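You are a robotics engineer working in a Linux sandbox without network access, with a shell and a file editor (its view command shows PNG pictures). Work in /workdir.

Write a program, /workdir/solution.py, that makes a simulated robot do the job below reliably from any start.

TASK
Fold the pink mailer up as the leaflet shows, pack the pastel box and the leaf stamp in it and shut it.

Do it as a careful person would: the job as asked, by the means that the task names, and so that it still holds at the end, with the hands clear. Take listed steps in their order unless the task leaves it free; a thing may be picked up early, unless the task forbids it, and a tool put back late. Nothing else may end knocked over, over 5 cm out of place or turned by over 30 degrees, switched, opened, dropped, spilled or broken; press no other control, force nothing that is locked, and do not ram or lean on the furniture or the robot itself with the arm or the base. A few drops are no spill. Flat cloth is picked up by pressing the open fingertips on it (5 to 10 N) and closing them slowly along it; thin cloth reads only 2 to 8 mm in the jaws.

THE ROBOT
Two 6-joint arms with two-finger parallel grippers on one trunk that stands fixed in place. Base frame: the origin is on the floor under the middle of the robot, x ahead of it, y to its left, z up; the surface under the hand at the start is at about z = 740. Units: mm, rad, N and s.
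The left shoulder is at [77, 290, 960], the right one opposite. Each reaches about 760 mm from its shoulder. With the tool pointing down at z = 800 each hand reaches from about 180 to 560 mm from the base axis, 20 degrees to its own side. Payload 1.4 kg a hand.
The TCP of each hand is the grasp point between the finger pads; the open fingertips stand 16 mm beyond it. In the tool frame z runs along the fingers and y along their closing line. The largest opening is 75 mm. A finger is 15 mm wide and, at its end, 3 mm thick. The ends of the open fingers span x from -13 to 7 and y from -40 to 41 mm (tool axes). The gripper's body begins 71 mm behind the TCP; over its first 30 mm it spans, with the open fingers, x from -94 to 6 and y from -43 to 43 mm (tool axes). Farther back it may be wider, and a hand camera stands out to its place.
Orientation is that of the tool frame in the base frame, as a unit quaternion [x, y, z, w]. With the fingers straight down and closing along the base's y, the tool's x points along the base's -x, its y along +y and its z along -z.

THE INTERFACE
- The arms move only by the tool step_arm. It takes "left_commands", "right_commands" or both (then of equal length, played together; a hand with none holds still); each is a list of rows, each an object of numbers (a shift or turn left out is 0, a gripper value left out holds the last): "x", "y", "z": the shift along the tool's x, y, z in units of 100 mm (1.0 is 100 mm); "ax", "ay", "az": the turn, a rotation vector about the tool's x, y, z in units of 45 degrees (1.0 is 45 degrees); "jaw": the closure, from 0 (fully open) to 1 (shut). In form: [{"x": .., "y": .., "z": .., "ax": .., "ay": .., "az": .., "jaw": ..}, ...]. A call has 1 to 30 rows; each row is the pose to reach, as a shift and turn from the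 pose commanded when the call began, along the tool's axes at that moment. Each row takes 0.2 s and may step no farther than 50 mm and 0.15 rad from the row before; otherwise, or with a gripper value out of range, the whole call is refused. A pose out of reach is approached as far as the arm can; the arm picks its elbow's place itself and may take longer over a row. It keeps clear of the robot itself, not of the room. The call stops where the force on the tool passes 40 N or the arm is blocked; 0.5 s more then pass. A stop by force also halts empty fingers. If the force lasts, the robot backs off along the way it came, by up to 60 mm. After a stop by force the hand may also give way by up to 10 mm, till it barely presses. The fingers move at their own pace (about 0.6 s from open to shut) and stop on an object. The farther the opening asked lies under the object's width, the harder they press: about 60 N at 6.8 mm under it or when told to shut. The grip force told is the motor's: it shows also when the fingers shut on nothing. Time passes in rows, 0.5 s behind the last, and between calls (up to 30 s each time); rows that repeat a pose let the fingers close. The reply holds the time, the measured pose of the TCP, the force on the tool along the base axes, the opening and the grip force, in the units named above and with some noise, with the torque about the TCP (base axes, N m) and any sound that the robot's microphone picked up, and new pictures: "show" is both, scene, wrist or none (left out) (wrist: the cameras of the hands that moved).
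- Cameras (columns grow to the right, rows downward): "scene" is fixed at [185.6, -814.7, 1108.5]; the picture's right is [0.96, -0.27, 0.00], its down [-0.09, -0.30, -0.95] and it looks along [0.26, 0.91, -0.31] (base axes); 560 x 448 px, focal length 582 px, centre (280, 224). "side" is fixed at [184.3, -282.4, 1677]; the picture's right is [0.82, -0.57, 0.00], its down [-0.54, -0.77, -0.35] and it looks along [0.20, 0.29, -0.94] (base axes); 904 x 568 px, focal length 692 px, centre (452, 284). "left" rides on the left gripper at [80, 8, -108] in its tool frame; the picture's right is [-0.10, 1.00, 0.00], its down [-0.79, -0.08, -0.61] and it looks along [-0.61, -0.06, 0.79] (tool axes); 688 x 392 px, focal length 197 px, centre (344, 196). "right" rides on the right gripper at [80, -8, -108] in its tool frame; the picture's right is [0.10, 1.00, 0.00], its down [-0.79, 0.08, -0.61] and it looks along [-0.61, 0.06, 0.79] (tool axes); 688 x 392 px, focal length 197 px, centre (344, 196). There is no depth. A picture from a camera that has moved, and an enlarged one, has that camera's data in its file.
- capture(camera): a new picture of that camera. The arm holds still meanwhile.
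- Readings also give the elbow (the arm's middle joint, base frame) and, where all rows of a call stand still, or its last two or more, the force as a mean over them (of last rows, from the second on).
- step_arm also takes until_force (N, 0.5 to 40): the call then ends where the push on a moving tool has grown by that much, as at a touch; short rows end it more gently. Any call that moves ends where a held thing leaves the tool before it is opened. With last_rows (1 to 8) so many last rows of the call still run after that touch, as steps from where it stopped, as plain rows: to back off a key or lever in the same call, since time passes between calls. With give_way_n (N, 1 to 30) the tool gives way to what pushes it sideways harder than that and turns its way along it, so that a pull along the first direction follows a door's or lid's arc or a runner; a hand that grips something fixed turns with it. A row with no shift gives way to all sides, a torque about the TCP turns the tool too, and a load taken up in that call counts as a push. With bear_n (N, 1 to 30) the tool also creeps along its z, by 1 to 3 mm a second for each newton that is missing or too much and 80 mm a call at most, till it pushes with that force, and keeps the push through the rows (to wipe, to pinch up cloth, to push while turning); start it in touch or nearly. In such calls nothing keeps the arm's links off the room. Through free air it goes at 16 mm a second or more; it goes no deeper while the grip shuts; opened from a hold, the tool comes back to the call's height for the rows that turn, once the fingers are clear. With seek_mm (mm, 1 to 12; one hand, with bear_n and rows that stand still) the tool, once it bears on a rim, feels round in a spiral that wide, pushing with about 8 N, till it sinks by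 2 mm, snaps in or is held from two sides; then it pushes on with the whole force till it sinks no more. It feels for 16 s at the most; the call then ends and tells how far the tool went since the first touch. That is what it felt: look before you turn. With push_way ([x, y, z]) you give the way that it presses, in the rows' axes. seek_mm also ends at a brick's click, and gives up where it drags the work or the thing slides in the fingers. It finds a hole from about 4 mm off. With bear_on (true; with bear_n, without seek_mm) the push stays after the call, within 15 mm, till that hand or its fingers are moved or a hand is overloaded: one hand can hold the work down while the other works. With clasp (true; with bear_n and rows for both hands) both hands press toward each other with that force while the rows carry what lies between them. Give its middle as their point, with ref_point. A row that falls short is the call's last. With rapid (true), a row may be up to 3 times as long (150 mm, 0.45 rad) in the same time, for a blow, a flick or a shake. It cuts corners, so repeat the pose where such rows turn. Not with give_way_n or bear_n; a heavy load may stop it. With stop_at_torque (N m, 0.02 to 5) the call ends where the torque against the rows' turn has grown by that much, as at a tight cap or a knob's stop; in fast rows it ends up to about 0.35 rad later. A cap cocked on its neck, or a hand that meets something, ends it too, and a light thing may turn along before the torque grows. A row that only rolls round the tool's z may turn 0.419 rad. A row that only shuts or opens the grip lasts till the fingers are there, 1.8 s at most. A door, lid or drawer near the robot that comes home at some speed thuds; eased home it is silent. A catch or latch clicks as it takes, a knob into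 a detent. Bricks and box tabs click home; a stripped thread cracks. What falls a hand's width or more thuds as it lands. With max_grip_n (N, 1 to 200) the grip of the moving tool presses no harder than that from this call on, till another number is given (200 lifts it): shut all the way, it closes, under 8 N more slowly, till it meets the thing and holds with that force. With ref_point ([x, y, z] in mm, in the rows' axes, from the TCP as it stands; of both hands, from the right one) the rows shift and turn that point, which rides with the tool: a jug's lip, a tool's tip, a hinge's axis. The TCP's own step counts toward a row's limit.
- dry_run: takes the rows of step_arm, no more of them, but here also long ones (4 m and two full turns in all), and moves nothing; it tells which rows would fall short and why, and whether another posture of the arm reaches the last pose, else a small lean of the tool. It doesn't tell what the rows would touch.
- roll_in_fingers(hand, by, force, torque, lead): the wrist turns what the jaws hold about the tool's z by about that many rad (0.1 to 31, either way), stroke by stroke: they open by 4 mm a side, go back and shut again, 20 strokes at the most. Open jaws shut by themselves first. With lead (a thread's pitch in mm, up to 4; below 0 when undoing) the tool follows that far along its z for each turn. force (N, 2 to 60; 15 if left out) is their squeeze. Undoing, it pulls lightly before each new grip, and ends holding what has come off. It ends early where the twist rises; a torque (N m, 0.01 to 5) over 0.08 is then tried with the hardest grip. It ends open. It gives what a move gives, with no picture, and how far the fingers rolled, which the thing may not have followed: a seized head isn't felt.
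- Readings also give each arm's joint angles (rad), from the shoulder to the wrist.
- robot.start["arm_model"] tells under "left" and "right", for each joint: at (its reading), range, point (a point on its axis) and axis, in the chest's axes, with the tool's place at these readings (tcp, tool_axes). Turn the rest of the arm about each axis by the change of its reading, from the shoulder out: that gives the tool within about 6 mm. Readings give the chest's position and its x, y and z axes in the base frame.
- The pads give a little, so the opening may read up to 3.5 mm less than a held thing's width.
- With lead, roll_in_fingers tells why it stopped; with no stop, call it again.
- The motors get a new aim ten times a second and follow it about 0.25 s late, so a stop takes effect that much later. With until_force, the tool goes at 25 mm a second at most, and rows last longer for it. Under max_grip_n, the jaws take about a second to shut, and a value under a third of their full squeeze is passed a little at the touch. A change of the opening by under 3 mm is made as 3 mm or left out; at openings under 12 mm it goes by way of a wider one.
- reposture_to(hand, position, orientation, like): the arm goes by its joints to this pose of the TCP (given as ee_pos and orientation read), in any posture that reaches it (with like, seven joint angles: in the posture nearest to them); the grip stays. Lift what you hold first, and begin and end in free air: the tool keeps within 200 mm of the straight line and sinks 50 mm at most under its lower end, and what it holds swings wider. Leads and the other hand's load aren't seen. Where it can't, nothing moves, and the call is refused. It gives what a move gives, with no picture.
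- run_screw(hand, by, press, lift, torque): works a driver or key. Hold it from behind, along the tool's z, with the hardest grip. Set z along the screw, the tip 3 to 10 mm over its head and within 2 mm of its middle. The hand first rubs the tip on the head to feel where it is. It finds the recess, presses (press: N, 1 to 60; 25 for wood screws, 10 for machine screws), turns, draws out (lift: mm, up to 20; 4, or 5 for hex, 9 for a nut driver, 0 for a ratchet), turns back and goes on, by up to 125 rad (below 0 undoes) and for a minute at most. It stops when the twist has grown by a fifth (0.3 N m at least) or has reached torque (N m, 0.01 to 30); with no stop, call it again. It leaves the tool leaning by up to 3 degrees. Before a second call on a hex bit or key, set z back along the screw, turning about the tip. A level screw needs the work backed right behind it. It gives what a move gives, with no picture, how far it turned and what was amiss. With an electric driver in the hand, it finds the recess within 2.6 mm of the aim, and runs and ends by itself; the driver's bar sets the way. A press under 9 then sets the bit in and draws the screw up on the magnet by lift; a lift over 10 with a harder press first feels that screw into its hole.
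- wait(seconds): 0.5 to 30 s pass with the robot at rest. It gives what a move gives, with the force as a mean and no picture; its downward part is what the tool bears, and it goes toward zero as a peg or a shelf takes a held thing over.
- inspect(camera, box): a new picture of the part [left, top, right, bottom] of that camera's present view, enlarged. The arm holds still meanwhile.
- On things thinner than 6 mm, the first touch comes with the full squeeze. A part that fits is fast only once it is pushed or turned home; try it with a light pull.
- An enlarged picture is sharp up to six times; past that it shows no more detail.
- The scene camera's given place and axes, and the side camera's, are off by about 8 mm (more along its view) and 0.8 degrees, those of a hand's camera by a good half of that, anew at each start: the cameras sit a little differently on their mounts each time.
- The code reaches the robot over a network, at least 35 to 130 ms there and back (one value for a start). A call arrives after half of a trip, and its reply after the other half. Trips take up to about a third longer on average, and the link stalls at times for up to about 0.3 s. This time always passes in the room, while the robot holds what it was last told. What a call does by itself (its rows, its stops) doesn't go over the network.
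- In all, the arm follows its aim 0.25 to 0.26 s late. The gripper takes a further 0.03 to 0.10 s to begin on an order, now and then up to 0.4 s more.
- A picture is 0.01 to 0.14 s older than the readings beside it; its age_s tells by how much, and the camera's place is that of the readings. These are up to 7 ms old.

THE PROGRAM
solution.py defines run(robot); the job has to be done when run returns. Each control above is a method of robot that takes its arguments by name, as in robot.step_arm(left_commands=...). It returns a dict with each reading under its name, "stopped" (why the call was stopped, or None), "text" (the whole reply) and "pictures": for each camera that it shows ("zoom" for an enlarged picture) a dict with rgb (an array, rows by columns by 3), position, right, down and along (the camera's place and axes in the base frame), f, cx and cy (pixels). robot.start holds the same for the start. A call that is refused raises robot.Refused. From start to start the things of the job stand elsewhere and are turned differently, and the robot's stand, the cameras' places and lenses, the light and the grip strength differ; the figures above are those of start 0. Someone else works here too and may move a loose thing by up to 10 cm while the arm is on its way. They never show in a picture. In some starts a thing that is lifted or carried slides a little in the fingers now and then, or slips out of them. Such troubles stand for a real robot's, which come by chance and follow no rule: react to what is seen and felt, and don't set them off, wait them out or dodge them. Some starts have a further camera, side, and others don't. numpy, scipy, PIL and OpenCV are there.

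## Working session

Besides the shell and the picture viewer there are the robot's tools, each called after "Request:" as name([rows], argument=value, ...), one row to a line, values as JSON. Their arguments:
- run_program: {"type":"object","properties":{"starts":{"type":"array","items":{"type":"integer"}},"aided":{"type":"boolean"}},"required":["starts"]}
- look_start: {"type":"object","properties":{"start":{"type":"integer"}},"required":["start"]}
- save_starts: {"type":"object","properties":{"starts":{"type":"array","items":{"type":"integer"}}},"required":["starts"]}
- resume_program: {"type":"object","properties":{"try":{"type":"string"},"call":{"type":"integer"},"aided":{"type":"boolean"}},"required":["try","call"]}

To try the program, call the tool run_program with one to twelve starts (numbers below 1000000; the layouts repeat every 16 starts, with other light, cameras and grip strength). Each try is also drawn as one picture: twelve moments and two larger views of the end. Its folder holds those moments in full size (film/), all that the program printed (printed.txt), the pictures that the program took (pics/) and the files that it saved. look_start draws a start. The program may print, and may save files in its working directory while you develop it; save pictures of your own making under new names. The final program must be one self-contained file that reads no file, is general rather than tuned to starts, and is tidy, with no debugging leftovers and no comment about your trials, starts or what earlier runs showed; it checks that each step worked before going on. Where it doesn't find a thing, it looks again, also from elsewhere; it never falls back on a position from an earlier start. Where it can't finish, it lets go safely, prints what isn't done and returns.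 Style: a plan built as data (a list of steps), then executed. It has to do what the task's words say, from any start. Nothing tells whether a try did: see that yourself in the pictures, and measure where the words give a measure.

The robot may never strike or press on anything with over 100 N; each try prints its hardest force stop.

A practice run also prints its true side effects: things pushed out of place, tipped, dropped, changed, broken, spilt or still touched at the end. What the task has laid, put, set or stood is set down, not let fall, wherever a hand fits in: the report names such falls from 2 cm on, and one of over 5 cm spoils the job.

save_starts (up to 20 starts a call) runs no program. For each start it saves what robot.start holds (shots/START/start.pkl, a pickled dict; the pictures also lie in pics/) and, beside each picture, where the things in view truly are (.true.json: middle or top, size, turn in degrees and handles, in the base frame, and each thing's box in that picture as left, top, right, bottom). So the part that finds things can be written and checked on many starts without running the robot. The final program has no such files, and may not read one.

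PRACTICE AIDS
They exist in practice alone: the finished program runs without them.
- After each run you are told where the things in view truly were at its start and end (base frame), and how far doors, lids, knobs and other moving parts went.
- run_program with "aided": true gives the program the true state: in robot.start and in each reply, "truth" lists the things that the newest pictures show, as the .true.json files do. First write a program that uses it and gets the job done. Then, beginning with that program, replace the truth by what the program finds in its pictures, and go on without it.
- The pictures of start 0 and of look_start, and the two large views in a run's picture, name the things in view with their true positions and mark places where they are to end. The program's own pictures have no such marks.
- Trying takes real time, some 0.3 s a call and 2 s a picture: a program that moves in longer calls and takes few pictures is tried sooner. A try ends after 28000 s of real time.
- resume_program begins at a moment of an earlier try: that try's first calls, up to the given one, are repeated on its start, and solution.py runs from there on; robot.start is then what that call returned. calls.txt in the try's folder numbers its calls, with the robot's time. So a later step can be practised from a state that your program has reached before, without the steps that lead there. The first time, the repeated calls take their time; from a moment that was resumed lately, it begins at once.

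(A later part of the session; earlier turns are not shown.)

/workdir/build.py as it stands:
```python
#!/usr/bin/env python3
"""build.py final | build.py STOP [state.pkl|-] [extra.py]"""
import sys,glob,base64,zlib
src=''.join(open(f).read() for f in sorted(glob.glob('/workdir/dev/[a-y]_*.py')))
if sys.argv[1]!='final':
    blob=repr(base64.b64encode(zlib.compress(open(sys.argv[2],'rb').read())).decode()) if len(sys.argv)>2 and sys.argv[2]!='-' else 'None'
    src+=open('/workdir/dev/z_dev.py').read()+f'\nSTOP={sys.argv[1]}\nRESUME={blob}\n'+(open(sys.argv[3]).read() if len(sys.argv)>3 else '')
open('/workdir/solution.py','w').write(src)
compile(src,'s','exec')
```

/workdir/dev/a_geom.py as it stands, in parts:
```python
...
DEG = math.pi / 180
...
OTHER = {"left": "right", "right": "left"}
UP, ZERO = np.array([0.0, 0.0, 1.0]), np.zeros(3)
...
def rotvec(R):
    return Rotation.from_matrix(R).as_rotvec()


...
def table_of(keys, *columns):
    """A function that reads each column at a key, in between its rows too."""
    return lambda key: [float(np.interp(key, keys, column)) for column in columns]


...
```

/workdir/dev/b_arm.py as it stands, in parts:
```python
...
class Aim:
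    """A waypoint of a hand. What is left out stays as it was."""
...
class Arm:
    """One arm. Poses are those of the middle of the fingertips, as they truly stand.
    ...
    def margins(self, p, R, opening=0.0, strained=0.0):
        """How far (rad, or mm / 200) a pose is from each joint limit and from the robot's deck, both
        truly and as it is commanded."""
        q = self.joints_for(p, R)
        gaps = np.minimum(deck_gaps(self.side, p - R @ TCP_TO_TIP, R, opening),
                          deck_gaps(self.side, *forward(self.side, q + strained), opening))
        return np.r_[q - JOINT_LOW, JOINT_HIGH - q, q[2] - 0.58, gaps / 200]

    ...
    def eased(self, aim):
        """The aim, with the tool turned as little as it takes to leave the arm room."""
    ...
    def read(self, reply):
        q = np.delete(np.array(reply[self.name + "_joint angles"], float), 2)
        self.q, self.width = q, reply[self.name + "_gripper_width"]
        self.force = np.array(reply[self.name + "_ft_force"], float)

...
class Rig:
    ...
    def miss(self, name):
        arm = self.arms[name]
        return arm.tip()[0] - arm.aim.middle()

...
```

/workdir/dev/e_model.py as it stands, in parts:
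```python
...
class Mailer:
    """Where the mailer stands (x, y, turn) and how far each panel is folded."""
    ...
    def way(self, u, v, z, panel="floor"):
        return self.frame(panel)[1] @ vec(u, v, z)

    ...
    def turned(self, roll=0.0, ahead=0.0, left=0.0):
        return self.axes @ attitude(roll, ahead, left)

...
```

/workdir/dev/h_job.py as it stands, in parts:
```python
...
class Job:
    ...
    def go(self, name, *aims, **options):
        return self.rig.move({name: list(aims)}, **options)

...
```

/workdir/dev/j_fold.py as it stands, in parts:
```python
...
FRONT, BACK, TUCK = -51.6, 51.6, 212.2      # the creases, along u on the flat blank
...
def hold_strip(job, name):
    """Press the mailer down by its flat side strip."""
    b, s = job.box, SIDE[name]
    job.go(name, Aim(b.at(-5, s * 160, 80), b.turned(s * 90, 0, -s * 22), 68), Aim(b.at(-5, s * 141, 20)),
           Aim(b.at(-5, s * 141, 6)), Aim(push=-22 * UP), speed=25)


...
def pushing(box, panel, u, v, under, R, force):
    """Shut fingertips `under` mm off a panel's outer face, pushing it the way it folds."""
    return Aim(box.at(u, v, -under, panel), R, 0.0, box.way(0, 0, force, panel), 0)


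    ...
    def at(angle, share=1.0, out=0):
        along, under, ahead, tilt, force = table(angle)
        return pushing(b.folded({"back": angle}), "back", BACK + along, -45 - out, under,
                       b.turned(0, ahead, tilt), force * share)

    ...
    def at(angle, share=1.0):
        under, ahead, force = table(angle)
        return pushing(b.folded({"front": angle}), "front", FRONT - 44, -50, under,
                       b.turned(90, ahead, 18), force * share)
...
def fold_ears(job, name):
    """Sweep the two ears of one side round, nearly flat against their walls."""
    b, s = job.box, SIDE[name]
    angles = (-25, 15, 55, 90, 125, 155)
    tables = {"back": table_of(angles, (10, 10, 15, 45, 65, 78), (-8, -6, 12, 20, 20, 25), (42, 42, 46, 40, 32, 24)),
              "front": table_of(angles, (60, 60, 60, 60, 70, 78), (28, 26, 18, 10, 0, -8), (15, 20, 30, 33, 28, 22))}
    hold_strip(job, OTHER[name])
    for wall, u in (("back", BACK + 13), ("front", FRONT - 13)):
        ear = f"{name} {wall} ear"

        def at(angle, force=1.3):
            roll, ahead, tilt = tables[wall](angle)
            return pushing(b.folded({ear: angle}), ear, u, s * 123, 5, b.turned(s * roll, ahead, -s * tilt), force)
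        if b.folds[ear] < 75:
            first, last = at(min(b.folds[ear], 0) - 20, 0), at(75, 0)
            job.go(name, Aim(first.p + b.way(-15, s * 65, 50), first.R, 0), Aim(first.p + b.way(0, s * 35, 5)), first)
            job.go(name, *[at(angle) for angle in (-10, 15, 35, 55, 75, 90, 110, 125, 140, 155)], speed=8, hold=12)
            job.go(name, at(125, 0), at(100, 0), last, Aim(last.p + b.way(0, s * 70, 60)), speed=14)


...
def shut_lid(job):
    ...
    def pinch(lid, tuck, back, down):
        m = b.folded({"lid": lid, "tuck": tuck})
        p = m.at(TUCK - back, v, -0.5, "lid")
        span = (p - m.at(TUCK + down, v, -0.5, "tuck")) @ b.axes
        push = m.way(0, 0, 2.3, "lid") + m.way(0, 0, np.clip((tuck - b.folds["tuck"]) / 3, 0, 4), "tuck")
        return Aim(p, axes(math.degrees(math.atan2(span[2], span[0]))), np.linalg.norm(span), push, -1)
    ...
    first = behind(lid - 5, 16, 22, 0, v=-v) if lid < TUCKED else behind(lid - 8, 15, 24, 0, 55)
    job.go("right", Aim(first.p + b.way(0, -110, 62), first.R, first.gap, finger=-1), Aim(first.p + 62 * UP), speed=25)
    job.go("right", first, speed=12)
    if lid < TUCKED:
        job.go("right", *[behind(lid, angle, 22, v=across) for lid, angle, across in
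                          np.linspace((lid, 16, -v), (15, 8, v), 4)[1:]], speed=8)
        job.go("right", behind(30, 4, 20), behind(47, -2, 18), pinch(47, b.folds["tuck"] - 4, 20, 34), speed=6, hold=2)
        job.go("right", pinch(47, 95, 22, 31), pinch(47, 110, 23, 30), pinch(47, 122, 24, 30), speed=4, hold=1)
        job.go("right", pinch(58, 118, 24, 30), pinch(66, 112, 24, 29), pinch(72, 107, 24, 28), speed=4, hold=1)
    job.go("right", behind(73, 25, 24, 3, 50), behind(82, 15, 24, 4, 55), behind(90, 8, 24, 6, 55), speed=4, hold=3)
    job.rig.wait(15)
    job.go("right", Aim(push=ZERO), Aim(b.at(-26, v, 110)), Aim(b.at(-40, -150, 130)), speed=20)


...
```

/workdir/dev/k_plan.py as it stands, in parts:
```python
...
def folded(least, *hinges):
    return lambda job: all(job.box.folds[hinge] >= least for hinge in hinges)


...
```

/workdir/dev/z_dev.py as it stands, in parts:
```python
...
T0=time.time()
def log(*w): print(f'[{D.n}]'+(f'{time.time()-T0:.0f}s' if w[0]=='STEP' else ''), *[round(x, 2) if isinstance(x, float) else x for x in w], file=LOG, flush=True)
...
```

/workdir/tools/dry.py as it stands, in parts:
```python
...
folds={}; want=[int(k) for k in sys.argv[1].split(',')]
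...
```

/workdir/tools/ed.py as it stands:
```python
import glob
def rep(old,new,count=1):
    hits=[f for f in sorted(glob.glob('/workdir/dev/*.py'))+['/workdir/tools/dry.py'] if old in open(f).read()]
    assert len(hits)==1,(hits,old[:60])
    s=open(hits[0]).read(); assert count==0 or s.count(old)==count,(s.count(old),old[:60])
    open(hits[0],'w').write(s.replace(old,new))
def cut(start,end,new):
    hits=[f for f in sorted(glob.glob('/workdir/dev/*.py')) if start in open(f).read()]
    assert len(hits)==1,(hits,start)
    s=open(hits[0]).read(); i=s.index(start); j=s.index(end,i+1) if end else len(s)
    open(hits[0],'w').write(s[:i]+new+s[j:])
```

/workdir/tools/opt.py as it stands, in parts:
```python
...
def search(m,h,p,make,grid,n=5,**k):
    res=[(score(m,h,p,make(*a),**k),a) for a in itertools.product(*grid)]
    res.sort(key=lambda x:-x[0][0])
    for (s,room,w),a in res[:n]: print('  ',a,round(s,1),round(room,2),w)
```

```bash
cd /workdir && python3 - <<'E'
import glob,re
rows=[]
for r in sorted(glob.glob('runs/07[89]*')+glob.glob('runs/08[0245678]*')):
    try: t=open(r+'/log.txt').read()
    except: continue
    i=t.find('STEP 16 shut')
    if i<0: continue
    L=T=None; out=[]
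    pre=re.findall(r' T=(\d+)',t[:i]); T0=pre[-1] if pre else '?'
    for l in [l for l in t[i:].split('\n') if 'shut_lid' in l][:7]:
        m=re.search(r' L=(-?\d+)',l); L=m.group(1) if m else L
        m=re.search(r' T=(-?\d+)',l); T=m.group(1) if m else T
        m=re.search(r'R (\S+) m (\S+) f (\S+) w(\S+)',l); out.append((L,T,m.groups() if m else None))
    n=int(r.split('start')[1])
    if len(out)==7 and out[5][2]: rows.append((n%16,r[5:8],n,T0,f'{out[4][0]}/{out[4][1]}',f'{out[5][0]}/{out[5][1]}',*out[5][2][:2],out[5][2][3],out[6][0]))
for r in sorted(rows): print(*r,end=' | ' )
E
```

```text
0 078 16 79 49/119 63/119 -12,31,96 8,-4,8 33.2 91 | 0 079 32 78 44/123 61/123 -10,32,97 9,-3,8 33.0 91 | 0 080 48 78 44/120 63/124 -10,31,96 9,-4,7 32.6 91 | 0 085 144 79 44/125 59/126 -8,34,100 11,-1,11 32.6 91 | 0 086 160 75 43/120 62/120 -11,31,97 9,-4,9 33.9 91 | 1 078 17 77 47/119 61/123 -10,33,99 10,-2,10 33.5 91 | 1 079 33 78 48/123 61/123 -10,32,98 10,-3,10 33.2 91 | 1 085 145 79 45/121 60/127 -8,32,98 11,-3,8 32.5 91 | 1 086 161 73 52/114 66/116 -14,31,93 6,-4,5 32.6 91 | 2 078 18 77 46/120 63/120 -11,32,96 8,-3,7 33.4 91 | 2 079 34 80 45/123 61/123 -9,32,97 9,-2,7 33.3 91 | 2 080 50 76 49/118 62/122 -11,33,98 10,-2,10 32.5 91 | 2 085 146 79 49/119 64/121 -11,32,95 9,-3,7 33.7 91 | 2 086 162 74 50/114 65/118 -12,30,94 7,-4,5 33.7 91 | 3 079 35 77 48/117 65/117 -13,30,94 7,-4,6 33.2 91 | 3 080 51 78 46/122 62/124 -10,31,96 9,-4,7 32.4 91 | 3 085 147 77 48/119 65/122 -12,30,93 9,-4,5 32.8 91 | 3 086 163 73 48/118 63/118 -11,31,96 8,-4,7 32.5 91 | 4 078 20 79 46/119 63/122 -12,31,95 8,-3,7 33.1 91 | 4 080 36 77 45/123 59/125 -9,32,98 10,-3,10 33.3 91 | 4 082 100 80 49/120 62/123 -9,31,96 11,-3,8 34.6 91 | 5 078 21 80 39/128 58/130 -6,34,100 12,0,11 32.4 91 | 5 079 37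 81 44/126 58/128 -7,33,100 12,-2,10 33.0 91 | 5 082 101 79 45/123 57/127 -5,34,103 12,-1,13 33.9 91 | 5 088 165 74 44/121 61/123 -8,33,98 10,-1,9 34.2 91 | 5 088 181 74 46/118 60/125 -8,33,100 10,-2,9 32.8 91 | 6 078 22 80 48/119 60/122 -10,31,98 9,-4,9 34.6 91 | 6 085 150 78 48/119 63/119 -12,29,95 8,-5,7 33.1 91 | 7 079 39 79 44/122 62/119 -11,31,97 9,-3,9 34.5 91 | 7 080 55 80 45/121 62/121 -11,32,97 9,-3,9 34.2 91 | 7 085 151 78 46/118 62/122 -10,32,96 9,-3,8 34.0 91 | 7 088 167 73 50/115 64/118 -12,31,95 8,-4,7 34.1 91 | 8 078 24 80 46/122 61/125 -10,32,97 11,-3,9 32.7 91 | 8 079 40 79 45/123 58/126 -8,33,99 11,-2,10 33.3 91 | 8 080 56 78 41/128 55/128 -5,33,102 13,-2,12 33.2 55 | 8 086 152 72 50/115 63/119 -10,31,97 9,-4,8 33.7 91 | 9 079 41 79 48/119 64/119 -12,31,95 8,-3,7 32.6 91 | 9 086 153 73 49/114 65/115 -14,31,93 5,-3,4 33.4 91 | 10 078 26 79 49/118 66/121 -13,31,92 8,-4,4 32.8 91 | 10 086 154 72 51/113 66/117 -14,30,94 7,-5,6 32.4 91 | 11 078 27 79 50/116 67/116 -15,32,92 6,-3,5 32.8 91 | 11 086 155 73 48/118 67/118 -14,30,92 6,-4,3 32.8 91 | 12 078 28 78 44/123 62/123 -10,31,97 9,-3,8 32.8 91 | 12 079 44 79 44/122 58/126 -8,32,100 12,-3,11 33.3 91 | 12 085 140 78 42/122 58/126 -7,32,100 10,-3,9 33.5 91 | 12 086 156 73 50/116 64/121 -13,32,95 6,-3,5 32.4 91 | 13 078 29 79 47/120 64/120 -11,32,94 9,-3,6 33.1 91 | 13 082 109 79 44/122 61/125 -9,31,97 11,-3,8 33.5 91 | 13 084 125 80 46/120 60/125 -8,33,98 10,-2,8 34.0 91 | 13 086 157 76 46/116 65/119 -11,32,94 6,-3,4 32.9 91 | 14 079 46 79 51/118 62/123 -11,31,97 9,-3,8 33.3 91 | 14 085 142 78 50/116 66/118 -14,32,93 7,-3,6 33.2 91 | 14 086 158 72 51/117 66/117 -14,31,93 6,-4,6 32.6 91 | 15 079 47 78 48/117 64/117 -11,30,94 8,-5,6 34.5 91 | 15 085 143 81 48/118 65/118 -14,32,94 6,-3,5 33.1 91 | 15 086 159 75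 49/117 65/117 -13,32,93 6,-3,5 32.9 91 | 
```

```bash
cd /workdir && python3 - <<'E'
import sys; sys.path.insert(0,'tools')
from ed import *
rep('''        job.go("right", pinch(58, 118, 24, 30), pinch(66, 112, 24, 29), pinch(72, 107, 24, 28), speed=4, hold=1)
''','''        job.go("right", pinch(58, 118, 24, 30), pinch(66, 112, 24, 29), pinch(72, 107, 24, 28), speed=4, hold=1)
        job.go("right", Aim(job.arms["right"].aim.p - 0.7 * job.rig.miss("right")), speed=3, hold=2)    # it trails
''')
rep('''            first, last = at(min(b.folds[ear], 0) - 20, 0), at(75, 0)
            job.go(name, Aim(first.p + b.way(-15, s * 65, 50), first.R, 0), Aim(first.p + b.way(0, s * 35, 5)), first)
''','''            first, last = at(min(b.folds[ear], 0) - 20, 0), at(75, 0)
            wide = first.p + b.way(math.copysign(11, u), s * 4, 2)
            job.go(name, Aim(wide + b.way(-15, s * 65, 50), first.R, 0), Aim(wide + b.way(0, s * 35, 5)), Aim(wide))
''')
E
python3 tools/dry.py 6,7 '[385,398,420]' 2>&1 | tail -12
python3 - <<'E'
import glob,re,collections
C=collections.defaultdict(list); N=0
for r in sorted(glob.glob('/workdir/runs/07[89]*')+glob.glob('/workdir/runs/08[024568]*')):
    try: t=open(r+'/log.txt').read()
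    except: continue
    N+=1
    st=re.findall(r'STEP \d+ (.*)',t); n=int(r.split('start')[1])
    for k,c in collections.Counter(st).items():
        if c>1 and not k.startswith(('draw','make room')): C[k].append(f'{r[14:17]}:{n}({n%16})'+(f'x{c}' if c>2 else ''))
print(N)
for k,v in C.items(): print(k,len(v),' '.join(v))
E
```

```text
6 fold_ears:16 force=-45 r(420,15,5); ease=-40 r12(420,15,5); table=6 (420,15,5)
6 fold_ears:17 force=-39 r(420,-15,5)
7 hold_strip:3 force=-40 l(420,-15,-5)
7 fold_ears:16 room=-1.00 fail(420,15,-5)
85
square the flat mailer up 32 078:16(0) 078:22(6)x3 078:27(11) 078:29(13)x3 078:30(14) 079:32(0) 079:37(5) 079:44(12) 080:48(0) 080:53(5) 080:60(12) 082:101(5) 082:108(12) 082:109(13) 082:112(0) 082:118(6) 084:124(12) 084:125(13)x3 084:128(0) 084:130(2) 084:133(5) 084:134(6) 085:140(12) 085:144(0)x3 085:150(6)x4 086:155(11)x3 086:156(12) 086:157(13) 086:158(14) 086:160(0) 088:165(5) 088:181(5)
raise the front wall 29 078:16(0) 078:17(1)x3 078:24(8) 079:36(4) 079:37(5) 079:40(8) 079:46(14) 080:36(4) 080:48(0) 080:49(1) 080:51(3) 080:53(5) 080:57(9) 080:62(14)x3 082:101(5) 082:108(12) 082:110(14) 084:124(12) 084:130(2) 084:133(5) 085:140(12) 085:147(3) 086:153(9) 086:155(11) 086:160(0) 086:161(1) 088:165(5) 088:181(5) 088:183(7)
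pack the pastel box 10 078:20(4) 078:21(5) 079:36(4)x4 080:48(0) 080:49(1)x5 080:55(7) 085:140(12) 086:154(10)x3 086:156(12) 086:157(13)x3
shut the lid 9 078:28(12)x3 080:56(8) 080:60(12) 086:152(8)x3 086:153(9)x3 086:154(10)x3 086:159(15)x3 086:161(1) 086:163(3)x3
calibrate on the flat mailer 1 078:30(14)
fold the left ears in 5 079:39(7) 082:119(7)x3 085:151(7)x3 088:167(7)x3 088:183(7)x3
pack the leaf stamp 5 080:48(0) 080:60(12)x3 085:143(15) 085:147(3)x3 086:163(3)
fold the right wing 1 080:51(3)
roll the left side wall over its ears 26 080:53(5)x3 080:63(15) 082:108(12)x5 082:110(14)x5 082:111(15)x5 082:112(0) 082:113(1)x5 082:114(2)x5 082:118(6)x3 082:119(7) 084:124(12)x3 084:125(13)x3 084:129(1) 084:130(2)x3 084:131(3)x3 084:132(4) 084:133(5)x5 084:134(6) 085:140(12) 085:142(14) 085:143(15)x3 085:144(0)x3 085:145(1) 085:146(2) 085:150(6) 085:151(7)
roll the right side wall over its ears 13 080:57(9)x3 082:115(3) 082:119(7) 084:124(12)x5 084:125(13)x3 084:130(2)x5 084:133(5)x5 084:134(6)x5 085:144(0) 085:146(2) 085:147(3) 085:150(6) 085:151(7)
flatten the left side strip 7 082:108(12) 082:110(14)x4 082:111(15)x3 082:113(1) 082:114(2) 082:118(6) 085:143(15)
set the front wall upright 1 082:110(14)
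raise the back wall 3 082:115(3) 084:131(3) 085:147(3)
square the front and back walls 1 084:126(14)
```

```bash
cd /workdir && cat tools/dry.py | head -70; sed -n 15,54p dev/k_plan.py
```

```text
"""dry.py steps(comma) : kinematic check of plan steps over mailer poses; prints the worst clearances per op line"""
import os,sys,glob,types,numpy as np
sys.path.append('/workdir/tools'); from shape import *
from scipy.spatial import cKDTree
src=''.join(open(f).read() for f in sorted(glob.glob('/workdir/dev/[a-y]_*.py')))
M=types.ModuleType('sol'); sys.modules['sol']=M; exec(src,M.__dict__)
class Mock:
    Refused=KeyError
    def reply(s,**k):
        r=dict(stopped=None,text='')
        for n,a in s.job.arms.items():
            r[n+'_joint angles']=np.insert(a.wanted+a.way*M.PLAY,2,0); r[n+'_gripper_width']=a.aim.gap; r[n+'_ft_force']=-a.aim.push
        return r
    step_arm=reposture_to=wait=reply
def make(pose,folds):
    m=Mock(); job=M.Job.__new__(M.Job); m.job=job; g=job.rig=M.Rig.__new__(M.Rig); g.robot=m; g.clicks=0
    job.arms=g.arms={n:M.Arm(n) for n in M.SIDE}; job.box=M.Mailer(pose,folds); job.latched=set(); job.flattened=None; job.way_back={}; job.things={}
    for n,a in job.arms.items():
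        a.errors[6]=float(os.environ.get('DX',0)); s=a.side; a.aim=M.Aim(M.vec(max(pose[0],340)-25,pose[1]+s*200,870),M.attitude(0,8,-s*25),0.,M.ZERO,0,False); a.wanted=a.joints_for(a.aim.p,a.aim.R); a.sent=a.lead()[:2]
    g.take(m.reply()); return job
REC={n:[] for n in M.SIDE}; cmd=M.Arm.command; mv=M.Rig.move; W={}; EASE=[]
FR=[]
def reading(a,q):
    p,R=M.forward(a.side,a.wanted); J=[]
    for e in np.eye(6):
        p2,R2=M.forward(a.side,a.wanted+1e-4*e); J.append(np.r_[(p2-p)/1000,M.rotvec(R2@R.T)]/1e-4)
    return np.linalg.solve(np.array(J),M.STIFFNESS*(q-a.wanted-a.way*M.PLAY))[:3]
DG=[]
def command(a,aim):
    q=a.joints_for(aim.middle(),aim.R); DG.append((M.deck_gaps(a.side,*M.forward(a.side,q+M.strain(a.side,q,aim.point(),aim.push)),aim.gap).min(),a.name[0]))
    r=cmd(a,aim); q=M.inverse(a.side,*r[:2]); FR.append((np.linalg.norm(reading(a,q)),a.name[0])); e=a.eased(aim); EASE.append((np.linalg.norm(M.rotvec(e.R@aim.R.T))/M.DEG,a.name[0]+str(a.margins(aim.middle(),aim.R).argmin()))); REC[a.name].append((e,a.wanted,a.wanted+M.strain(a.side,a.wanted,M.TCP_TO_TIP+M.vec(0,aim.finger*aim.gap/2,0),aim.push))); return r
M.Arm.command=command
def geo(n,aim,q):
    H=hand_points(aim.gap); return H,aim.middle()+H@aim.R.T,*arm_balls(M,M.SIDE[n],q)
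def move(g,paths,*a,**k):
    f=sys._getframe(1)
    if f.f_code.co_name=='go': f=f.f_back
    tag=f'{CUR[0]} {f.f_code.co_name}:{f.f_lineno-f.f_code.co_firstlineno}'; w=W.setdefault(tag,{})
    def low(key,v,info=''):
        if v<w.get(key,(1e9,))[0]: w[key]=(v,info,tuple(CUR[1]))
    for n in REC: REC[n].clear()
    EASE.clear()
    try: r=mv(g,paths,*a,**k)
    except M.Trouble as e: low('room',-1,'fail'); raise
    low('deck',*min(DG)); DG.clear()
    low('force',-max(FR)[0],max(FR)[1]); FR.clear()
    N=max(map(len,REC.values())); low('ease',-max(EASE)[0],max(EASE)[1]); EASE.clear()
    for i in sorted(set(range(0,N,2))|{N-1}):
        G={}
        for n in REC:
            aim,q,qs=REC[n][i] if REC[n] else (g.arms[n].aim,g.arms[n].wanted,0); G[n]=H,P,C,R=geo(n,aim,q)
            if REC[n]:
                low('beam',min(beam(P).min(),(beam(C)-R)[:3].min())); low('table',min(P[H[:,2]<-25,2].min()-740,(C[:,2]-R).min()-740))
                for key,x in (('room',q),('cmd',qs)):
                    mg=np.minimum(x-M.JOINT_LOW,M.JOINT_HIGH-x); mg[2]=min(mg[2],x[2]-.4); low(key,mg.min(),n[0]+str(mg.argmin()+1))
                far=CUR[1][0]+CUR[2]; low('leaf',((far+(P[:,2]-740)*0.5-P[:,0])*0.9).min())
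                if f.f_code.co_name in ('park','hold_floor','hold_strip','grip_front','hold_rim','carry','pack','packed','hover_over','bend_strip','flatten_strip','roll_wall','seat_wall','square_walls','set_front') or tag.endswith(('shut_lid:19',)):
                    b=CUR[3] if f.f_code.co_name=='park' else JOB[0].box; keep=('lid','tuck','left wing','right wing')+(('front','back') if f.f_code.co_name in ('hold_floor','roll_wall','seat_wall') else ()) if f.f_code.co_name!='park' else list(M.PANELS)
                    skip=[k for k in M.PANELS if k not in keep]
                    for p,(d,k) in panel_gap(M,b,P[H[:,2]<-10],skip).items(): low('card',d,n[0]+' '+p)
                    for p,(d,k) in panel_gap(M,b,C[:3],skip).items(): low('wristcard',d-50,n[0]+' '+p)
        (_,P,C,R),(_,P2,C2,R2)=G.values(); t,t2=cKDTree(P),cKDTree(P2)
        low('hands',min(t.query(P2)[0].min(),(t.query(C2)[0]-R2).min(),(t2.query(C)[0]-R).min(),(np.linalg.norm(C[:,None]-C2,axis=-1)-R[:,None]-R2).min()))
    return r
M.Rig.move=move
LIM=dict(room=0.0,cmd=-0.03,beam=12,table=8,hands=15,leaf=12,card=1,wristcard=5,ease=-5,force=-33,deck=-99)
if os.environ.get('ONLY'): LIM={k:-999 for k in LIM}|eval('dict('+os.environ['ONLY']+')')
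M.Job.glance=lambda job,n,states: states[-1]
M.Job.check=lambda *a: None
M.workplaces=lambda job: [job.box.pose+(10,0,0)]
def folded(least, *hinges):
    return lambda job: all(job.box.folds[hinge] >= least for hinge in hinges)


ROOM = Step("make room", make_room, has_room)
SLIDE = Step("square the flat mailer up", slide_blank, partial(stands_right, within=(7, 20, 6)), needs=(ROOM,), tries=4)
DRAG = Step("draw the mailer to its workplace", drag_mailer,
            lambda job: stands_right(job) or job.box.folds["lid"] >= TUCKED, choices=(between("front", 40, 90),))


def ears_step(name):
    ears = [f"{name} {wall} ear" for wall in ("front", "back")]
    return Step(f"fold the {name} ears in", partial(fold_ears, name=name), folded(75, *ears), dict.fromkeys(ears, 87),
                (*[between(ear, -20, 100, 8) for ear in ears], between("front", 70, 90), between("back", 70, 90)),
                (DRAG,))


def side_step(name):
    hinges = [f"{name} {part}" for part in STRIP]
    states = [dict(zip(hinges, angles)) for angles in (
        (0, 0, 0), (7, 0, 0), (14, 1, 1), (25, 5, 5), (18, 18, 4), (18, 18, 18), (30, 25, 15), (45, 5, 5), (45, 20, 10),
        (45, 40, 10), (45, 40, 35), (45, 50, 60), (55, 55, 57), (90, 77, 94), (90, 78, 102), (90, 91, 89))]
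    choices = (states, between("front", 70, 90), between("back", 70, 90))
    flatten = Step(f"flatten the {name} side strip", partial(flatten_strip, name=name), partial(is_open, name=name),
                   states[5], choices, (DRAG, ROOM), tries=2)
    return Step(f"roll the {name} side wall over its ears", partial(fold_side, name=name),
                lambda job: name in job.latched and job.box.folds[hinges[0]] >= STANDING, states[-1],
                choices, (flatten, DRAG, ROOM), tries=5)


def wing_step(name):
    return Step(f"fold the {name} wing", partial(fold_wing, name=name), folded(85, name + " wing"),
                {name + " wing": 95}, (between(name + " wing", -15, 105, 15), between("lid", -20, 20)), (DRAG,))


PLAN = [
    Step("calibrate on the flat mailer", calibrate, calibrated),
    Step("calibrate at the workplace", calibrate, calibrated, needs=(ROOM, SLIDE)),
    Step("raise the front wall", raise_front, folded(55, "front"), {"front": 65}, (between("front", 0, 90),),
         (replace(SLIDE, done=partial(stands_right, within=(20, 30, 12))),), tries=6),
```

```bash
cd /workdir && cat > tools/ear.py <<'E'
import glob,numpy as np
exec(''.join(open(f).read() for f in sorted(glob.glob('/workdir/dev/[a-y]_*.py'))))
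a=Arm('left')
for x in (398,410,420,430):
  for y,t in ((0,-3),(15,-5),(-15,5)):
    b=Mailer((x,y,t),{'back':77,'left back ear':-12}); out=[]
    for du,ahead in ((0,-8),(11,-8),(11,0),(11,6)):
        f=pushing(b.folded({'left back ear':-32}),'left back ear',BACK+13,123,5,b.turned(10,ahead,-42),0)
        w=f.p+b.way(du,4*(du>0),2*(du>0)); r=[]
        for p in (w+b.way(-15,65,50),w+b.way(0,35,5),w):
            aim=Aim(p,f.R,0,ZERO,0,False)
            try: e=a.eased(aim); r.append(f'{np.linalg.norm(rotvec(e.R@aim.R.T))/DEG:.0f}')
            except Trouble: r.append('X')
        out.append('/'.join(r))
    print(x,y,t,out, a.margins(w,b.turned(10,-8,-42)).argmin())
E
python3 tools/ear.py; grep -n "def attitude" -A8 dev/a_geom.py
```

```text
398 0 -3 ['0/0/0', '0/0/0', '0/0/0', '0/0/0'] 12
398 15 -5 ['0/0/0', '0/1/0', '0/0/0', '0/0/0'] 12
398 -15 5 ['0/0/0', '0/0/0', '0/0/0', '0/0/0'] 12
410 0 -3 ['0/0/0', '0/1/1', '0/0/0', '0/0/0'] 12
410 15 -5 ['0/1/0', 'X/24/7', '0/0/0', '0/0/0'] 12
410 -15 5 ['0/0/0', '0/0/0', '0/0/0', '0/0/0'] 12
420 0 -3 ['0/1/0', 'X/17/3', '0/0/0', '0/0/0'] 12
420 15 -5 ['37/21/2', 'X/X/X', '0/0/0', '0/0/0'] 12
420 -15 5 ['0/0/0', '0/0/0', '0/0/0', '0/0/0'] 12
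430 0 -3 ['1/14/2', 'X/X/X', '0/0/0', '0/0/0'] 12
430 15 -5 ['X/X/34', 'X/X/X', '0/1/0', '0/0/0'] 12
430 -15 5 ['0/0/0', '0/0/0', '0/0/0', '0/0/0'] 12
60:def attitude(roll=0.0, ahead=0.0, left=0.0):
61-    """Tool axes: fingers down, their flared side turned `roll` to the left of straight ahead,
62-    then tilted so that the tips point `ahead` degrees forward and `left` degrees to the left."""
63-    return rot(vec(left, -ahead, 0) * DEG) @ rz(roll * DEG) @ DOWN
64-
65-
66-def table_of(keys, *columns):
67-    """A function that reads each column at a key, in between its rows too."""
68-    return lambda key: [float(np.interp(key, keys, column)) for column in columns]
```

```bash
cd /workdir && python3 - <<'E'
import sys; sys.path.insert(0,'tools')
from ed import *
cut('''    angles = (-25, 15, 55, 90, 125, 155)
    tables = {"back"''','''    hold_strip(job, OTHER[name])
    for wall, u''','''    angles = (-20, -10, 15, 55, 90, 125, 155)
    tables = {
        "back": table_of(angles, (10, 10, 10, 15, 45, 65, 78), (1, -7, -6, 12, 20, 20, 25),
                         (42, 42, 42, 46, 40, 32, 24)),
        "front": table_of(angles, (60, 60, 60, 60, 60, 70, 78), (28, 27, 26, 18, 10, 0, -8),
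                          (15, 17, 20, 30, 33, 28, 22))}
''')
E
ONLY='room=0.0,ease=-5,hands=15,leaf=12,beam=12' python3 tools/dry.py 6,7 '[385,398,420]' 2>&1 | tail -12; echo; ONLY='room=0.0,ease=-8' python3 tools/dry.py 4,5,8,9,10,11,12,13,16 '[420]' 2>&1 | tail -22
```

```text
4 set_back:15 room=-1.00 fail(420,15,5)
8 square_walls:10 room=-1.00 fail(420,15,-5)
13 fold_tuck:11 ease=-14 r12(420,15,5)
```

```bash
cd /workdir && sed -n 70,120p tools/dry.py | cut -c1-220; sed -n 147,168p dev/j_fold.py; grep -hE "STEP (4 set|8 sq)" -B1 runs/08[2458]_start{101,133,165,181}/log.txt 2>/dev/null | grep LOOK | cut -c1-60
```

```text
M.workplaces=lambda job: [job.box.pose+(10,0,0)]
Y0,T0=eval(sys.argv[3]) if len(sys.argv)>3 else (0,0)
folds={}; want=[int(k) for k in sys.argv[1].split(',')]
for k,step in enumerate(M.PLAN):
    if os.environ.get('FN') and k in want: folds=folds|eval(os.environ.get('FOLDS','{}'))
    after=folds|(step.expected or {})
    if k in want:
        xs=eval(sys.argv[2]) if len(sys.argv)>2 else (318,445) if k<3 else (338,362) if k<5 else (368,388) if k<11 else (346,368,385)
        for x in xs:
            for y,t in ((15,5),(-15,5),(15,-5),(-15,-5)):
                y,t=y+Y0,t+T0; job=make((x,y,t),folds); JOB=[job]; CUR=(k,(x,y,t),275 if k<5 else 200,M.Mailer((x,y,t),after))
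                job.latched={n for n in M.SIDE if folds.get(n+' outer wall',0)>78}
                try: eval(os.environ.get('FN','step.do'))(job); job.park()
                except M.Trouble as e: pass
    folds=after
for tag,w in W.items():
    bad=[f"{k}={v:.2f} {i}{p}" if k in('room','cmd') else f"{k}={v:.0f} {i}{p}" for k,(v,i,p) in w.items() if v<LIM[k]]
    if bad: print(tag,'; '.join(bad).replace(', ',','))
def set_back(job):
    """Reach under the lid, and push the back wall over as far as its ears let it go."""
    b = job.box
    table = table_of((45, 70, 85, 100, 112, 122, 145), (155, 155, 150, 115, 70, 46, 44), (22, 12, 7, 6, 6, 5, 3),
                     (8, 0, -5, -5, 0, 0, 0), (66, 62, 58, 52, 46, 42, 30), (0.5, 1, 1.2, 1.6, 2.5, 4, 4))

    def at(angle, share=1.0, out=0):
        along, under, ahead, tilt, force = table(angle)
        return pushing(b.folded({"back": angle}), "back", BACK + along, -45 - out, under,
                       b.turned(0, ahead, tilt), force * share)

    def low(angle, force, out=0):
        return pushing(b.folded({"back": angle}), "back", BACK + 46, -45 - out, 6, b.turned(0, -5, 45), force)
    first = min(b.folds["back"], 45)
    hold_strip(job, "left")
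    job.go("right", at(first, 0, 125), at(first, 0), speed=20)
    job.go("right", *[at(angle) for angle in (58, 70, 85, 100, 112, 122, 132)], speed=10)
    job.go("right", Aim(at(145).p, at(145).R, push=b.way(-4, 0, -13)), speed=4)
    job.rig.wait(9)
    job.go("right", at(135), at(122, 0.6), low(100, 1), low(85, 0), low(68, 0), low(68, 0, 130), speed=14)


[250] LOOK 407,5,-1 err [10.1  6.1  1. ] F=74-6 2s
[304] LOOK 408,3,-1 err [8.6 6.4 0.9] F=82-0 B=77-0 lfe=88-2
[239] LOOK 414,2,-2 err [9.5 5.6 0.5] F=69-0 B=43+0 2s
[293] LOOK 415,0,-2 err [8.1 5.4 0.4] F=81+0 B=77-1 lfe=89-4
[244] LOOK 412,1,-2 err [9.7 5.5 1.4] F=67-1 B=43+1 3s
[298] LOOK 411,-1,-2 err [8.4 5.2 1.2] F=81-0 B=77-0 lfe=88-
[262] LOOK 415,1,-2 err [9.  6.2 0.5] F=69-1 B=44+1 3s
[316] LOOK 416,0,-2 err [8.7 5.9 0.4] F=81-0 B=77-1 lfe=88-1
```

```bash
cd /workdir && sed -i "s/for y,t in ((15,5),(-15,5),(15,-5),(-15,-5)):/for y,t in eval(os.environ.get('YT','((15,5),(-15,5),(15,-5),(-15,-5))')):/" tools/dry.py && for x in 410 415 420 428; do echo x=$x; YT='((8,3),(-8,3),(8,-3),(-8,-3))' ONLY='room=0.0,ease=-6' python3 tools/dry.py 4,8 "[$x]" 2>&1 | tail; done
```

```text
x=410
4 set_back:15 room=-1.00 fail(410,8,3)
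x=415
4 set_back:15 room=-1.00 fail(415,8,3)
x=420
4 set_back:15 room=-1.00 fail(420,8,3)
x=428
4 set_back:15 room=-1.00 fail(428,8,3)
8 square_walls:10 room=-1.00 fail(428,8,-3)
```

```bash
cd /workdir && python3 - <<'E'
import sys; sys.path.insert(0,'tools')
from ed import *
rep('''"back", BACK + along, -45 - out, under,''','''"back", BACK + along - out / 4, -45 - out, under,''')
E
for x in 343 415 425; do echo x=$x; YT='((8,3),(-8,3),(8,-3),(-8,-3))' python3 tools/dry.py 4 "[$x]" 2>&1 | cut -c1-200| tail -6; done; ./build.py 16
```

```text
x=343
x=415
4 hold_strip:3 force=-40 r(415,8,-3)
4 set_back:15 force=-40 r(415,8,3); ease=-21 r12(415,8,3); room=-1.00 fail(415,-8,3)
4 set_back:16 force=-35 r(415,8,3)
4 park:11 force=-39 r(415,8,3); ease=-6 r12(415,8,3)
x=425
4 hold_strip:3 force=-38 r(425,-8,3)
4 set_back:15 room=-1.00 fail(425,8,3)
```

```bash
cd /workdir && cat > tools/ear.py <<'E'
import glob,numpy as np
exec(''.join(open(f).read() for f in sorted(glob.glob('/workdir/dev/[a-y]_*.py'))))
a=Arm('right')
for x in (415,425):
  for y,t in ((0,-2),(8,3),(-8,3)):
    b=Mailer((x,y,t)); out=[]
    for less,ahead in ((0,8),(31,8),(31,20),(45,20),(31,30)):
        r=[]
        for k in (1,.66,.33,0):
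            f=pushing(b.folded({'back':43}),'back',BACK+155-less*k,-45-125*k,22,b.turned(0,8+(ahead-8)*k,66),0)
            aim=Aim(f.p,f.R,0,ZERO,0,False)
            try: e=a.eased(aim); r.append(f'{np.linalg.norm(rotvec(e.R@aim.R.T))/DEG:.0f}')
            except Trouble: r.append('X')
        out.append('/'.join(r))
    print(x,y,t,out)
E
python3 tools/ear.py
```

```text
415 0 -2 ['2/0/0/0', '0/0/0/0', '0/0/0/0', '0/0/0/0', '0/0/0/0']
415 8 3 ['X/X/3/3', '21/2/2/3', '0/0/0/3', '0/0/0/3', '0/0/0/3']
415 -8 3 ['X/X/4/3', 'X/3/2/3', '0/0/0/3', '0/0/0/3', '0/0/0/3']
425 0 -2 ['3/1/0/0', '0/0/0/0', '0/0/0/0', '0/0/0/0', '0/0/0/0']
425 8 3 ['X/X/X/5', 'X/25/4/5', '0/0/1/5', '0/0/0/5', '0/0/0/5']
425 -8 3 ['X/X/X/5', 'X/X/6/5', '0/0/1/5', '0/0/0/5', '0/0/0/5']
```

```bash
cd /workdir && python3 - <<'E'
import sys; sys.path.insert(0,'tools')
from ed import *
rep('''                       b.turned(0, ahead, tilt), force * share)''','''                       b.turned(0, ahead + out / 10, tilt), force * share)''')
E
for x in 343 420; do echo x=$x; YT='((8,3),(-8,3),(8,-3),(-8,-3))' python3 tools/dry.py 4 "[$x]" 2>&1 | cut -c1-200| tail -6; done; ./build.py 16; cp -r dev old/v089
```

```text
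x=343
x=420
4 set_back:15 force=-39 r(420,8,3)
4 set_back:16 force=-35 r(420,-8,3)
4 park:11 force=-41 r(420,8,3); ease=-24 r12(420,8,3)
```

Request:
run_program(starts=[167,183,199,215,165,197,184,188,176,180,185,190], aided=true)

```text
start 167: the program ran to its end; ended at 1309 s after 519 calls; force stops 0; side effects: none; picture: runs/089_start167/film.png
truly, at the start (base frame, mm): pink mailer middle [358.0, -120.0, 741.0], turned -117.0 degrees; pastel box middle [412.0, 232.0, 749.0], turned 66.0 degrees; pink mailer inside top [362.0, -122.0, 743.0], turned -117.0 degrees; leaf stamp middle [380.0, -402.0, 749.0], turned -27.0 degrees; pink mailer left front ear middle [336.0, 13.0, 741.0], turned to -0.0 degrees (shut 90.0, open 0.0); pink mailer front wall middle [286.0, -82.0, 741.0], turned to 0.0 degrees (shut 90.0, open 0.0); pink mailer left outer wall middle [413.0, -14.0, 741.0], turned to -0.0 degrees (shut 90.0, open 0.0); pink mailer left wall top middle [428.0, 16.0, 741.0], turned to -0.0 degrees (shut 90.0, open 0.0); pink mailer left inner wall middle [444.0, 45.0, 741.0], turned to -0.0 degrees (shut 90.0, open 0.0); yellow t-shirt middle [422.0, -623.0, 762.0], its own corners (two of the hem, then the upper outer ends) [[371.0, -630.0, 745.0], [390.0, -621.0, 742.0], [460.0, -680.0, 741.0], [338.0, -545.0, 741.0]], the middle of its top edge [470.0, -579.0, 742.0], 22% lying open; pink mailer right inner wall middle [272.0, -285.0, 741.0], turned to -0.0 degrees (shut 90.0, open 0.0); pink mailer left back ear middle [479.0, -62.0, 741.0], turned to 0.0 degrees (shut 90.0, open 0.0); pink mailer right front ear middle [237.0, -178.0, 741.0], turned to -0.0 degrees (shut 90.0, open 0.0); pink mailer right wall top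 middle [288.0, -255.0, 741.0], turned to -0.0 degrees (shut 90.0, open 0.0); pink mailer back wall middle [431.0, -158.0, 741.0], turned to -0.0 degrees (shut 90.0, open 0.0); pink mailer right outer wall middle [303.0, -225.0, 741.0], turned to -0.0 degrees (shut 90.0, open 0.0)
truly, at the end (base frame, mm): pink mailer middle [374.0, -10.0, 741.0], turned -91.0 degrees; pink mailer inside top [378.0, -10.0, 743.0], turned -91.0 degrees; leaf stamp middle [370.0, -21.0, 770.0], turned 89.0 degrees; pink mailer left wall top middle [376.0, 75.0, 802.0], turned to 93.1 degrees (shut 90.0, open 0.0); pink mailer right wall top middle [372.0, -96.0, 802.0], turned to 94.1 degrees (shut 90.0, open 0.0); pink mailer left outer wall middle [376.0, 78.0, 772.0], turned to 89.6 degrees (shut 90.0, open 0.0); pink mailer right outer wall middle [372.0, -99.0, 772.0], turned to 89.6 degrees (shut 90.0, open 0.0); pink mailer right front ear middle [343.0, -95.0, 771.0], turned to 89.4 degrees (shut 90.0, open 0.0); pink mailer left front ear middle [346.0, 75.0, 771.0], turned to 89.4 degrees (shut 90.0, open 0.0); pink mailer left inner wall middle [375.0, 71.0, 772.0], turned to 86.2 degrees (shut 90.0, open 0.0); pink mailer left lid wing middle [377.0, 66.0, 778.0], turned to 92.6 degrees (shut 90.0, open 0.0); pink mailer right inner wall middle [372.0, -92.0, 772.0], turned to 85.2 degrees (shut 90.0, open 0.0); pink mailer right lid wing middle [373.0, -87.0, 778.0], turned to 90.7 degrees (shut 90.0, open 0.0); pink mailer left back ear middle [404.0, 74.0, 770.0], turned to 89.5 degrees (shut 90.0, open 0.0); pink mailer right back ear middle [400.0, -96.0, 770.0], turned to 89.5 degrees (shut 90.0, open 0.0); pink mailer lid middle [374.0, -10.0, 800.0], turned to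 91.3 degrees (shut 90.0, open 0.0)
truly, parts that move: pink mailer left front ear turns from 90 (shut) to 0 (open) degrees: -0 at the start, -28.7 to 156.6 on the way, 89.4 at the end; pink mailer front wall turns from 90 (shut) to 0 (open) degrees: 0 at the start, 0 to 148.9 on the way, 89.3 at the end; pink mailer left outer wall turns from 90 (shut) to 0 (open) degrees: -0 at the start, -0.2 to 90.5 on the way, 89.6 at the end; pink mailer left wall top turns from 90 (shut) to 0 (open) degrees: -0 at the start, -0 to 99.1 on the way, 93.1 at the end; pink mailer left inner wall turns from 90 (shut) to 0 (open) degrees: -0 at the start, -0 to 109.7 on the way, 86.2 at the end; pink mailer right inner wall turns from 90 (shut) to 0 (open) degrees: -0 at the start, -0.1 to 110.7 on the way, 85.2 at the end; pink mailer left back ear turns from 90 (shut) to 0 (open) degrees: 0 at the start, -26.8 to 154.3 on the way, 89.5 at the end; pink mailer right front ear turns from 90 (shut) to 0 (open) degrees: -0 at the start, -28.7 to 156.4 on the way, 89.4 at the end

start 183: the program ran to its end; ended at 1312 s after 520 calls; force stops 0; side effects: none; picture: runs/089_start183/film.png
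truly, at the start (base frame, mm): pink mailer middle [358.0, -120.0, 741.0], turned -117.0 degrees; pastel box middle [412.0, 232.0, 749.0], turned 66.0 degrees; pink mailer inside top [362.0, -122.0, 743.0], turned -117.0 degrees; leaf stamp middle [380.0, -402.0, 749.0], turned -27.0 degrees; pink mailer left front ear middle [336.0, 13.0, 741.0], turned to -0.0 degrees (shut 90.0, open 0.0); pink mailer front wall middle [286.0, -82.0, 741.0], turned to 0.0 degrees (shut 90.0, open 0.0); pink mailer left outer wall middle [413.0, -14.0, 741.0], turned to -0.0 degrees (shut 90.0, open 0.0); pink mailer left wall top middle [428.0, 16.0, 741.0], turned to -0.0 degrees (shut 90.0, open 0.0); yellow t-shirt middle [422.0, -623.0, 762.0], its own corners (two of the hem, then the upper outer ends) [[371.0, -630.0, 745.0], [390.0, -621.0, 742.0], [460.0, -680.0, 741.0], [338.0, -545.0, 741.0]], the middle of its top edge [470.0, -579.0, 742.0], 22% lying open; pink mailer left inner wall middle [444.0, 45.0, 741.0], turned to -0.0 degrees (shut 90.0, open 0.0); pink mailer right front ear middle [237.0, -178.0, 741.0], turned to -0.0 degrees (shut 90.0, open 0.0); pink mailer left back ear middle [479.0, -62.0, 741.0], turned to 0.0 degrees (shut 90.0, open 0.0); pink mailer back wall middle [431.0, -158.0, 741.0], turned to -0.0 degrees (shut 90.0, open 0.0); pink mailer right outer wall middle [303.0, -225.0, 741.0], turned to -0.0 degrees (shut 90.0, open 0.0); pink mailer right wall top middle [288.0, -255.0, 741.0], turned to -0.0 degrees (shut 90.0, open 0.0); pink mailer right back ear middle [380.0, -252.0, 741.0], turned to 0.0 degrees (shut 90.0, open 0.0)
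truly, at the end (base frame, mm): pink mailer middle [374.0, -10.0, 741.0], turned -91.0 degrees; pink mailer inside top [378.0, -10.0, 743.0], turned -91.0 degrees; leaf stamp middle [371.0, -17.0, 770.0], turned 89.0 degrees; pink mailer right wall top middle [373.0, -95.0, 802.0], turned to 92.7 degrees (shut 90.0, open 0.0); pink mailer left wall top middle [375.0, 75.0, 802.0], turned to 94.8 degrees (shut 90.0, open 0.0); pink mailer right outer wall middle [373.0, -98.0, 772.0], turned to 89.6 degrees (shut 90.0, open 0.0); pink mailer right front ear middle [343.0, -94.0, 771.0], turned to 89.4 degrees (shut 90.0, open 0.0); pink mailer left outer wall middle [375.0, 79.0, 772.0], turned to 89.6 degrees (shut 90.0, open 0.0); pink mailer left front ear middle [346.0, 76.0, 771.0], turned to 89.4 degrees (shut 90.0, open 0.0); pink mailer right inner wall middle [373.0, -91.0, 773.0], turned to 86.6 degrees (shut 90.0, open 0.0); pink mailer left inner wall middle [375.0, 72.0, 772.0], turned to 84.5 degrees (shut 90.0, open 0.0); pink mailer left lid wing middle [377.0, 66.0, 778.0], turned to 93.8 degrees (shut 90.0, open 0.0); pink mailer right lid wing middle [374.0, -85.0, 778.0], turned to 95.1 degrees (shut 90.0, open 0.0); pink mailer left back ear middle [404.0, 75.0, 770.0], turned to 89.5 degrees (shut 90.0, open 0.0); pink mailer right back ear middle [401.0, -95.0, 770.0], turned to 89.5 degrees (shut 90.0, open 0.0); pink mailer lid middle [374.0, -10.0, 800.0], turned to 91.3 degrees (shut 90.0, open 0.0)
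truly, parts that move: pink mailer left front ear turns from 90 (shut) to 0 (open) degrees: -0 at the start, -27.8 to 158.4 on the way, 89.4 at the end; pink mailer front wall turns from 90 (shut) to 0 (open) degrees: 0 at the start, 0 to 148.6 on the way, 89.3 at the end; pink mailer left outer wall turns from 90 (shut) to 0 (open) degrees: -0 at the start, -0.2 to 90.4 on the way, 89.6 at the end; pink mailer left wall top turns from 90 (shut) to 0 (open) degrees: -0 at the start, -0 to 99.1 on the way, 94.8 at the end; pink mailer left inner wall turns from 90 (shut) to 0 (open) degrees: -0 at the start, -0.1 to 110.2 on the way, 84.5 at the end; pink mailer right front ear turns from 90 (shut) to 0 (open) degrees: -0 at the start, -27.8 to 156.4 on the way, 89.4 at the end; pink mailer left back ear turns from 90 (shut) to 0 (open) degrees: 0 at the start, -26.9 to 152.9 on the way, 89.5 at the end; pink mailer back wall turns from 90 (shut) to 0 (open) degrees: -0 at the start, -0.9 to 147.6 on the way, 91.1 at the end

start 199: the program ran to its end; ended at 1241 s after 504 calls; force stops 0; side effects: none; picture: runs/089_start199/film.png
truly, at the start (base frame, mm): pink mailer middle [358.0, -120.0, 741.0], turned -117.0 degrees; pastel box middle [412.0, 232.0, 749.0], turned 66.0 degrees; pink mailer inside top [362.0, -122.0, 743.0], turned -117.0 degrees; leaf stamp middle [380.0, -402.0, 749.0], turned -27.0 degrees; pink mailer left front ear middle [336.0, 13.0, 741.0], turned to -0.0 degrees (shut 90.0, open 0.0); pink mailer front wall middle [286.0, -82.0, 741.0], turned to 0.0 degrees (shut 90.0, open 0.0); pink mailer left outer wall middle [413.0, -14.0, 741.0], turned to -0.0 degrees (shut 90.0, open 0.0); pink mailer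 right wall top middle [288.0, -255.0, 741.0], turned to -0.0 degrees (shut 90.0, open 0.0); pink mailer right outer wall middle [303.0, -225.0, 741.0], turned to -0.0 degrees (shut 90.0, open 0.0); pink mailer left wall top middle [428.0, 16.0, 741.0], turned to -0.0 degrees (shut 90.0, open 0.0); pink mailer right inner wall middle [272.0, -285.0, 741.0], turned to -0.0 degrees (shut 90.0, open 0.0); pink mailer left inner wall middle [444.0, 45.0, 741.0], turned to -0.0 degrees (shut 90.0, open 0.0); pink mailer right back ear middle [380.0, -252.0, 741.0], turned to 0.0 degrees (shut 90.0, open 0.0); pink mailer right front ear middle [237.0, -178.0, 741.0], turned to -0.0 degrees (shut 90.0, open 0.0); pink mailer right lid wing middle [456.0, -283.0, 741.0], turned to 0.0 degrees (shut 90.0, open 0.0); pink mailer back wall middle [431.0, -158.0, 741.0], turned to -0.0 degrees (shut 90.0, open 0.0)
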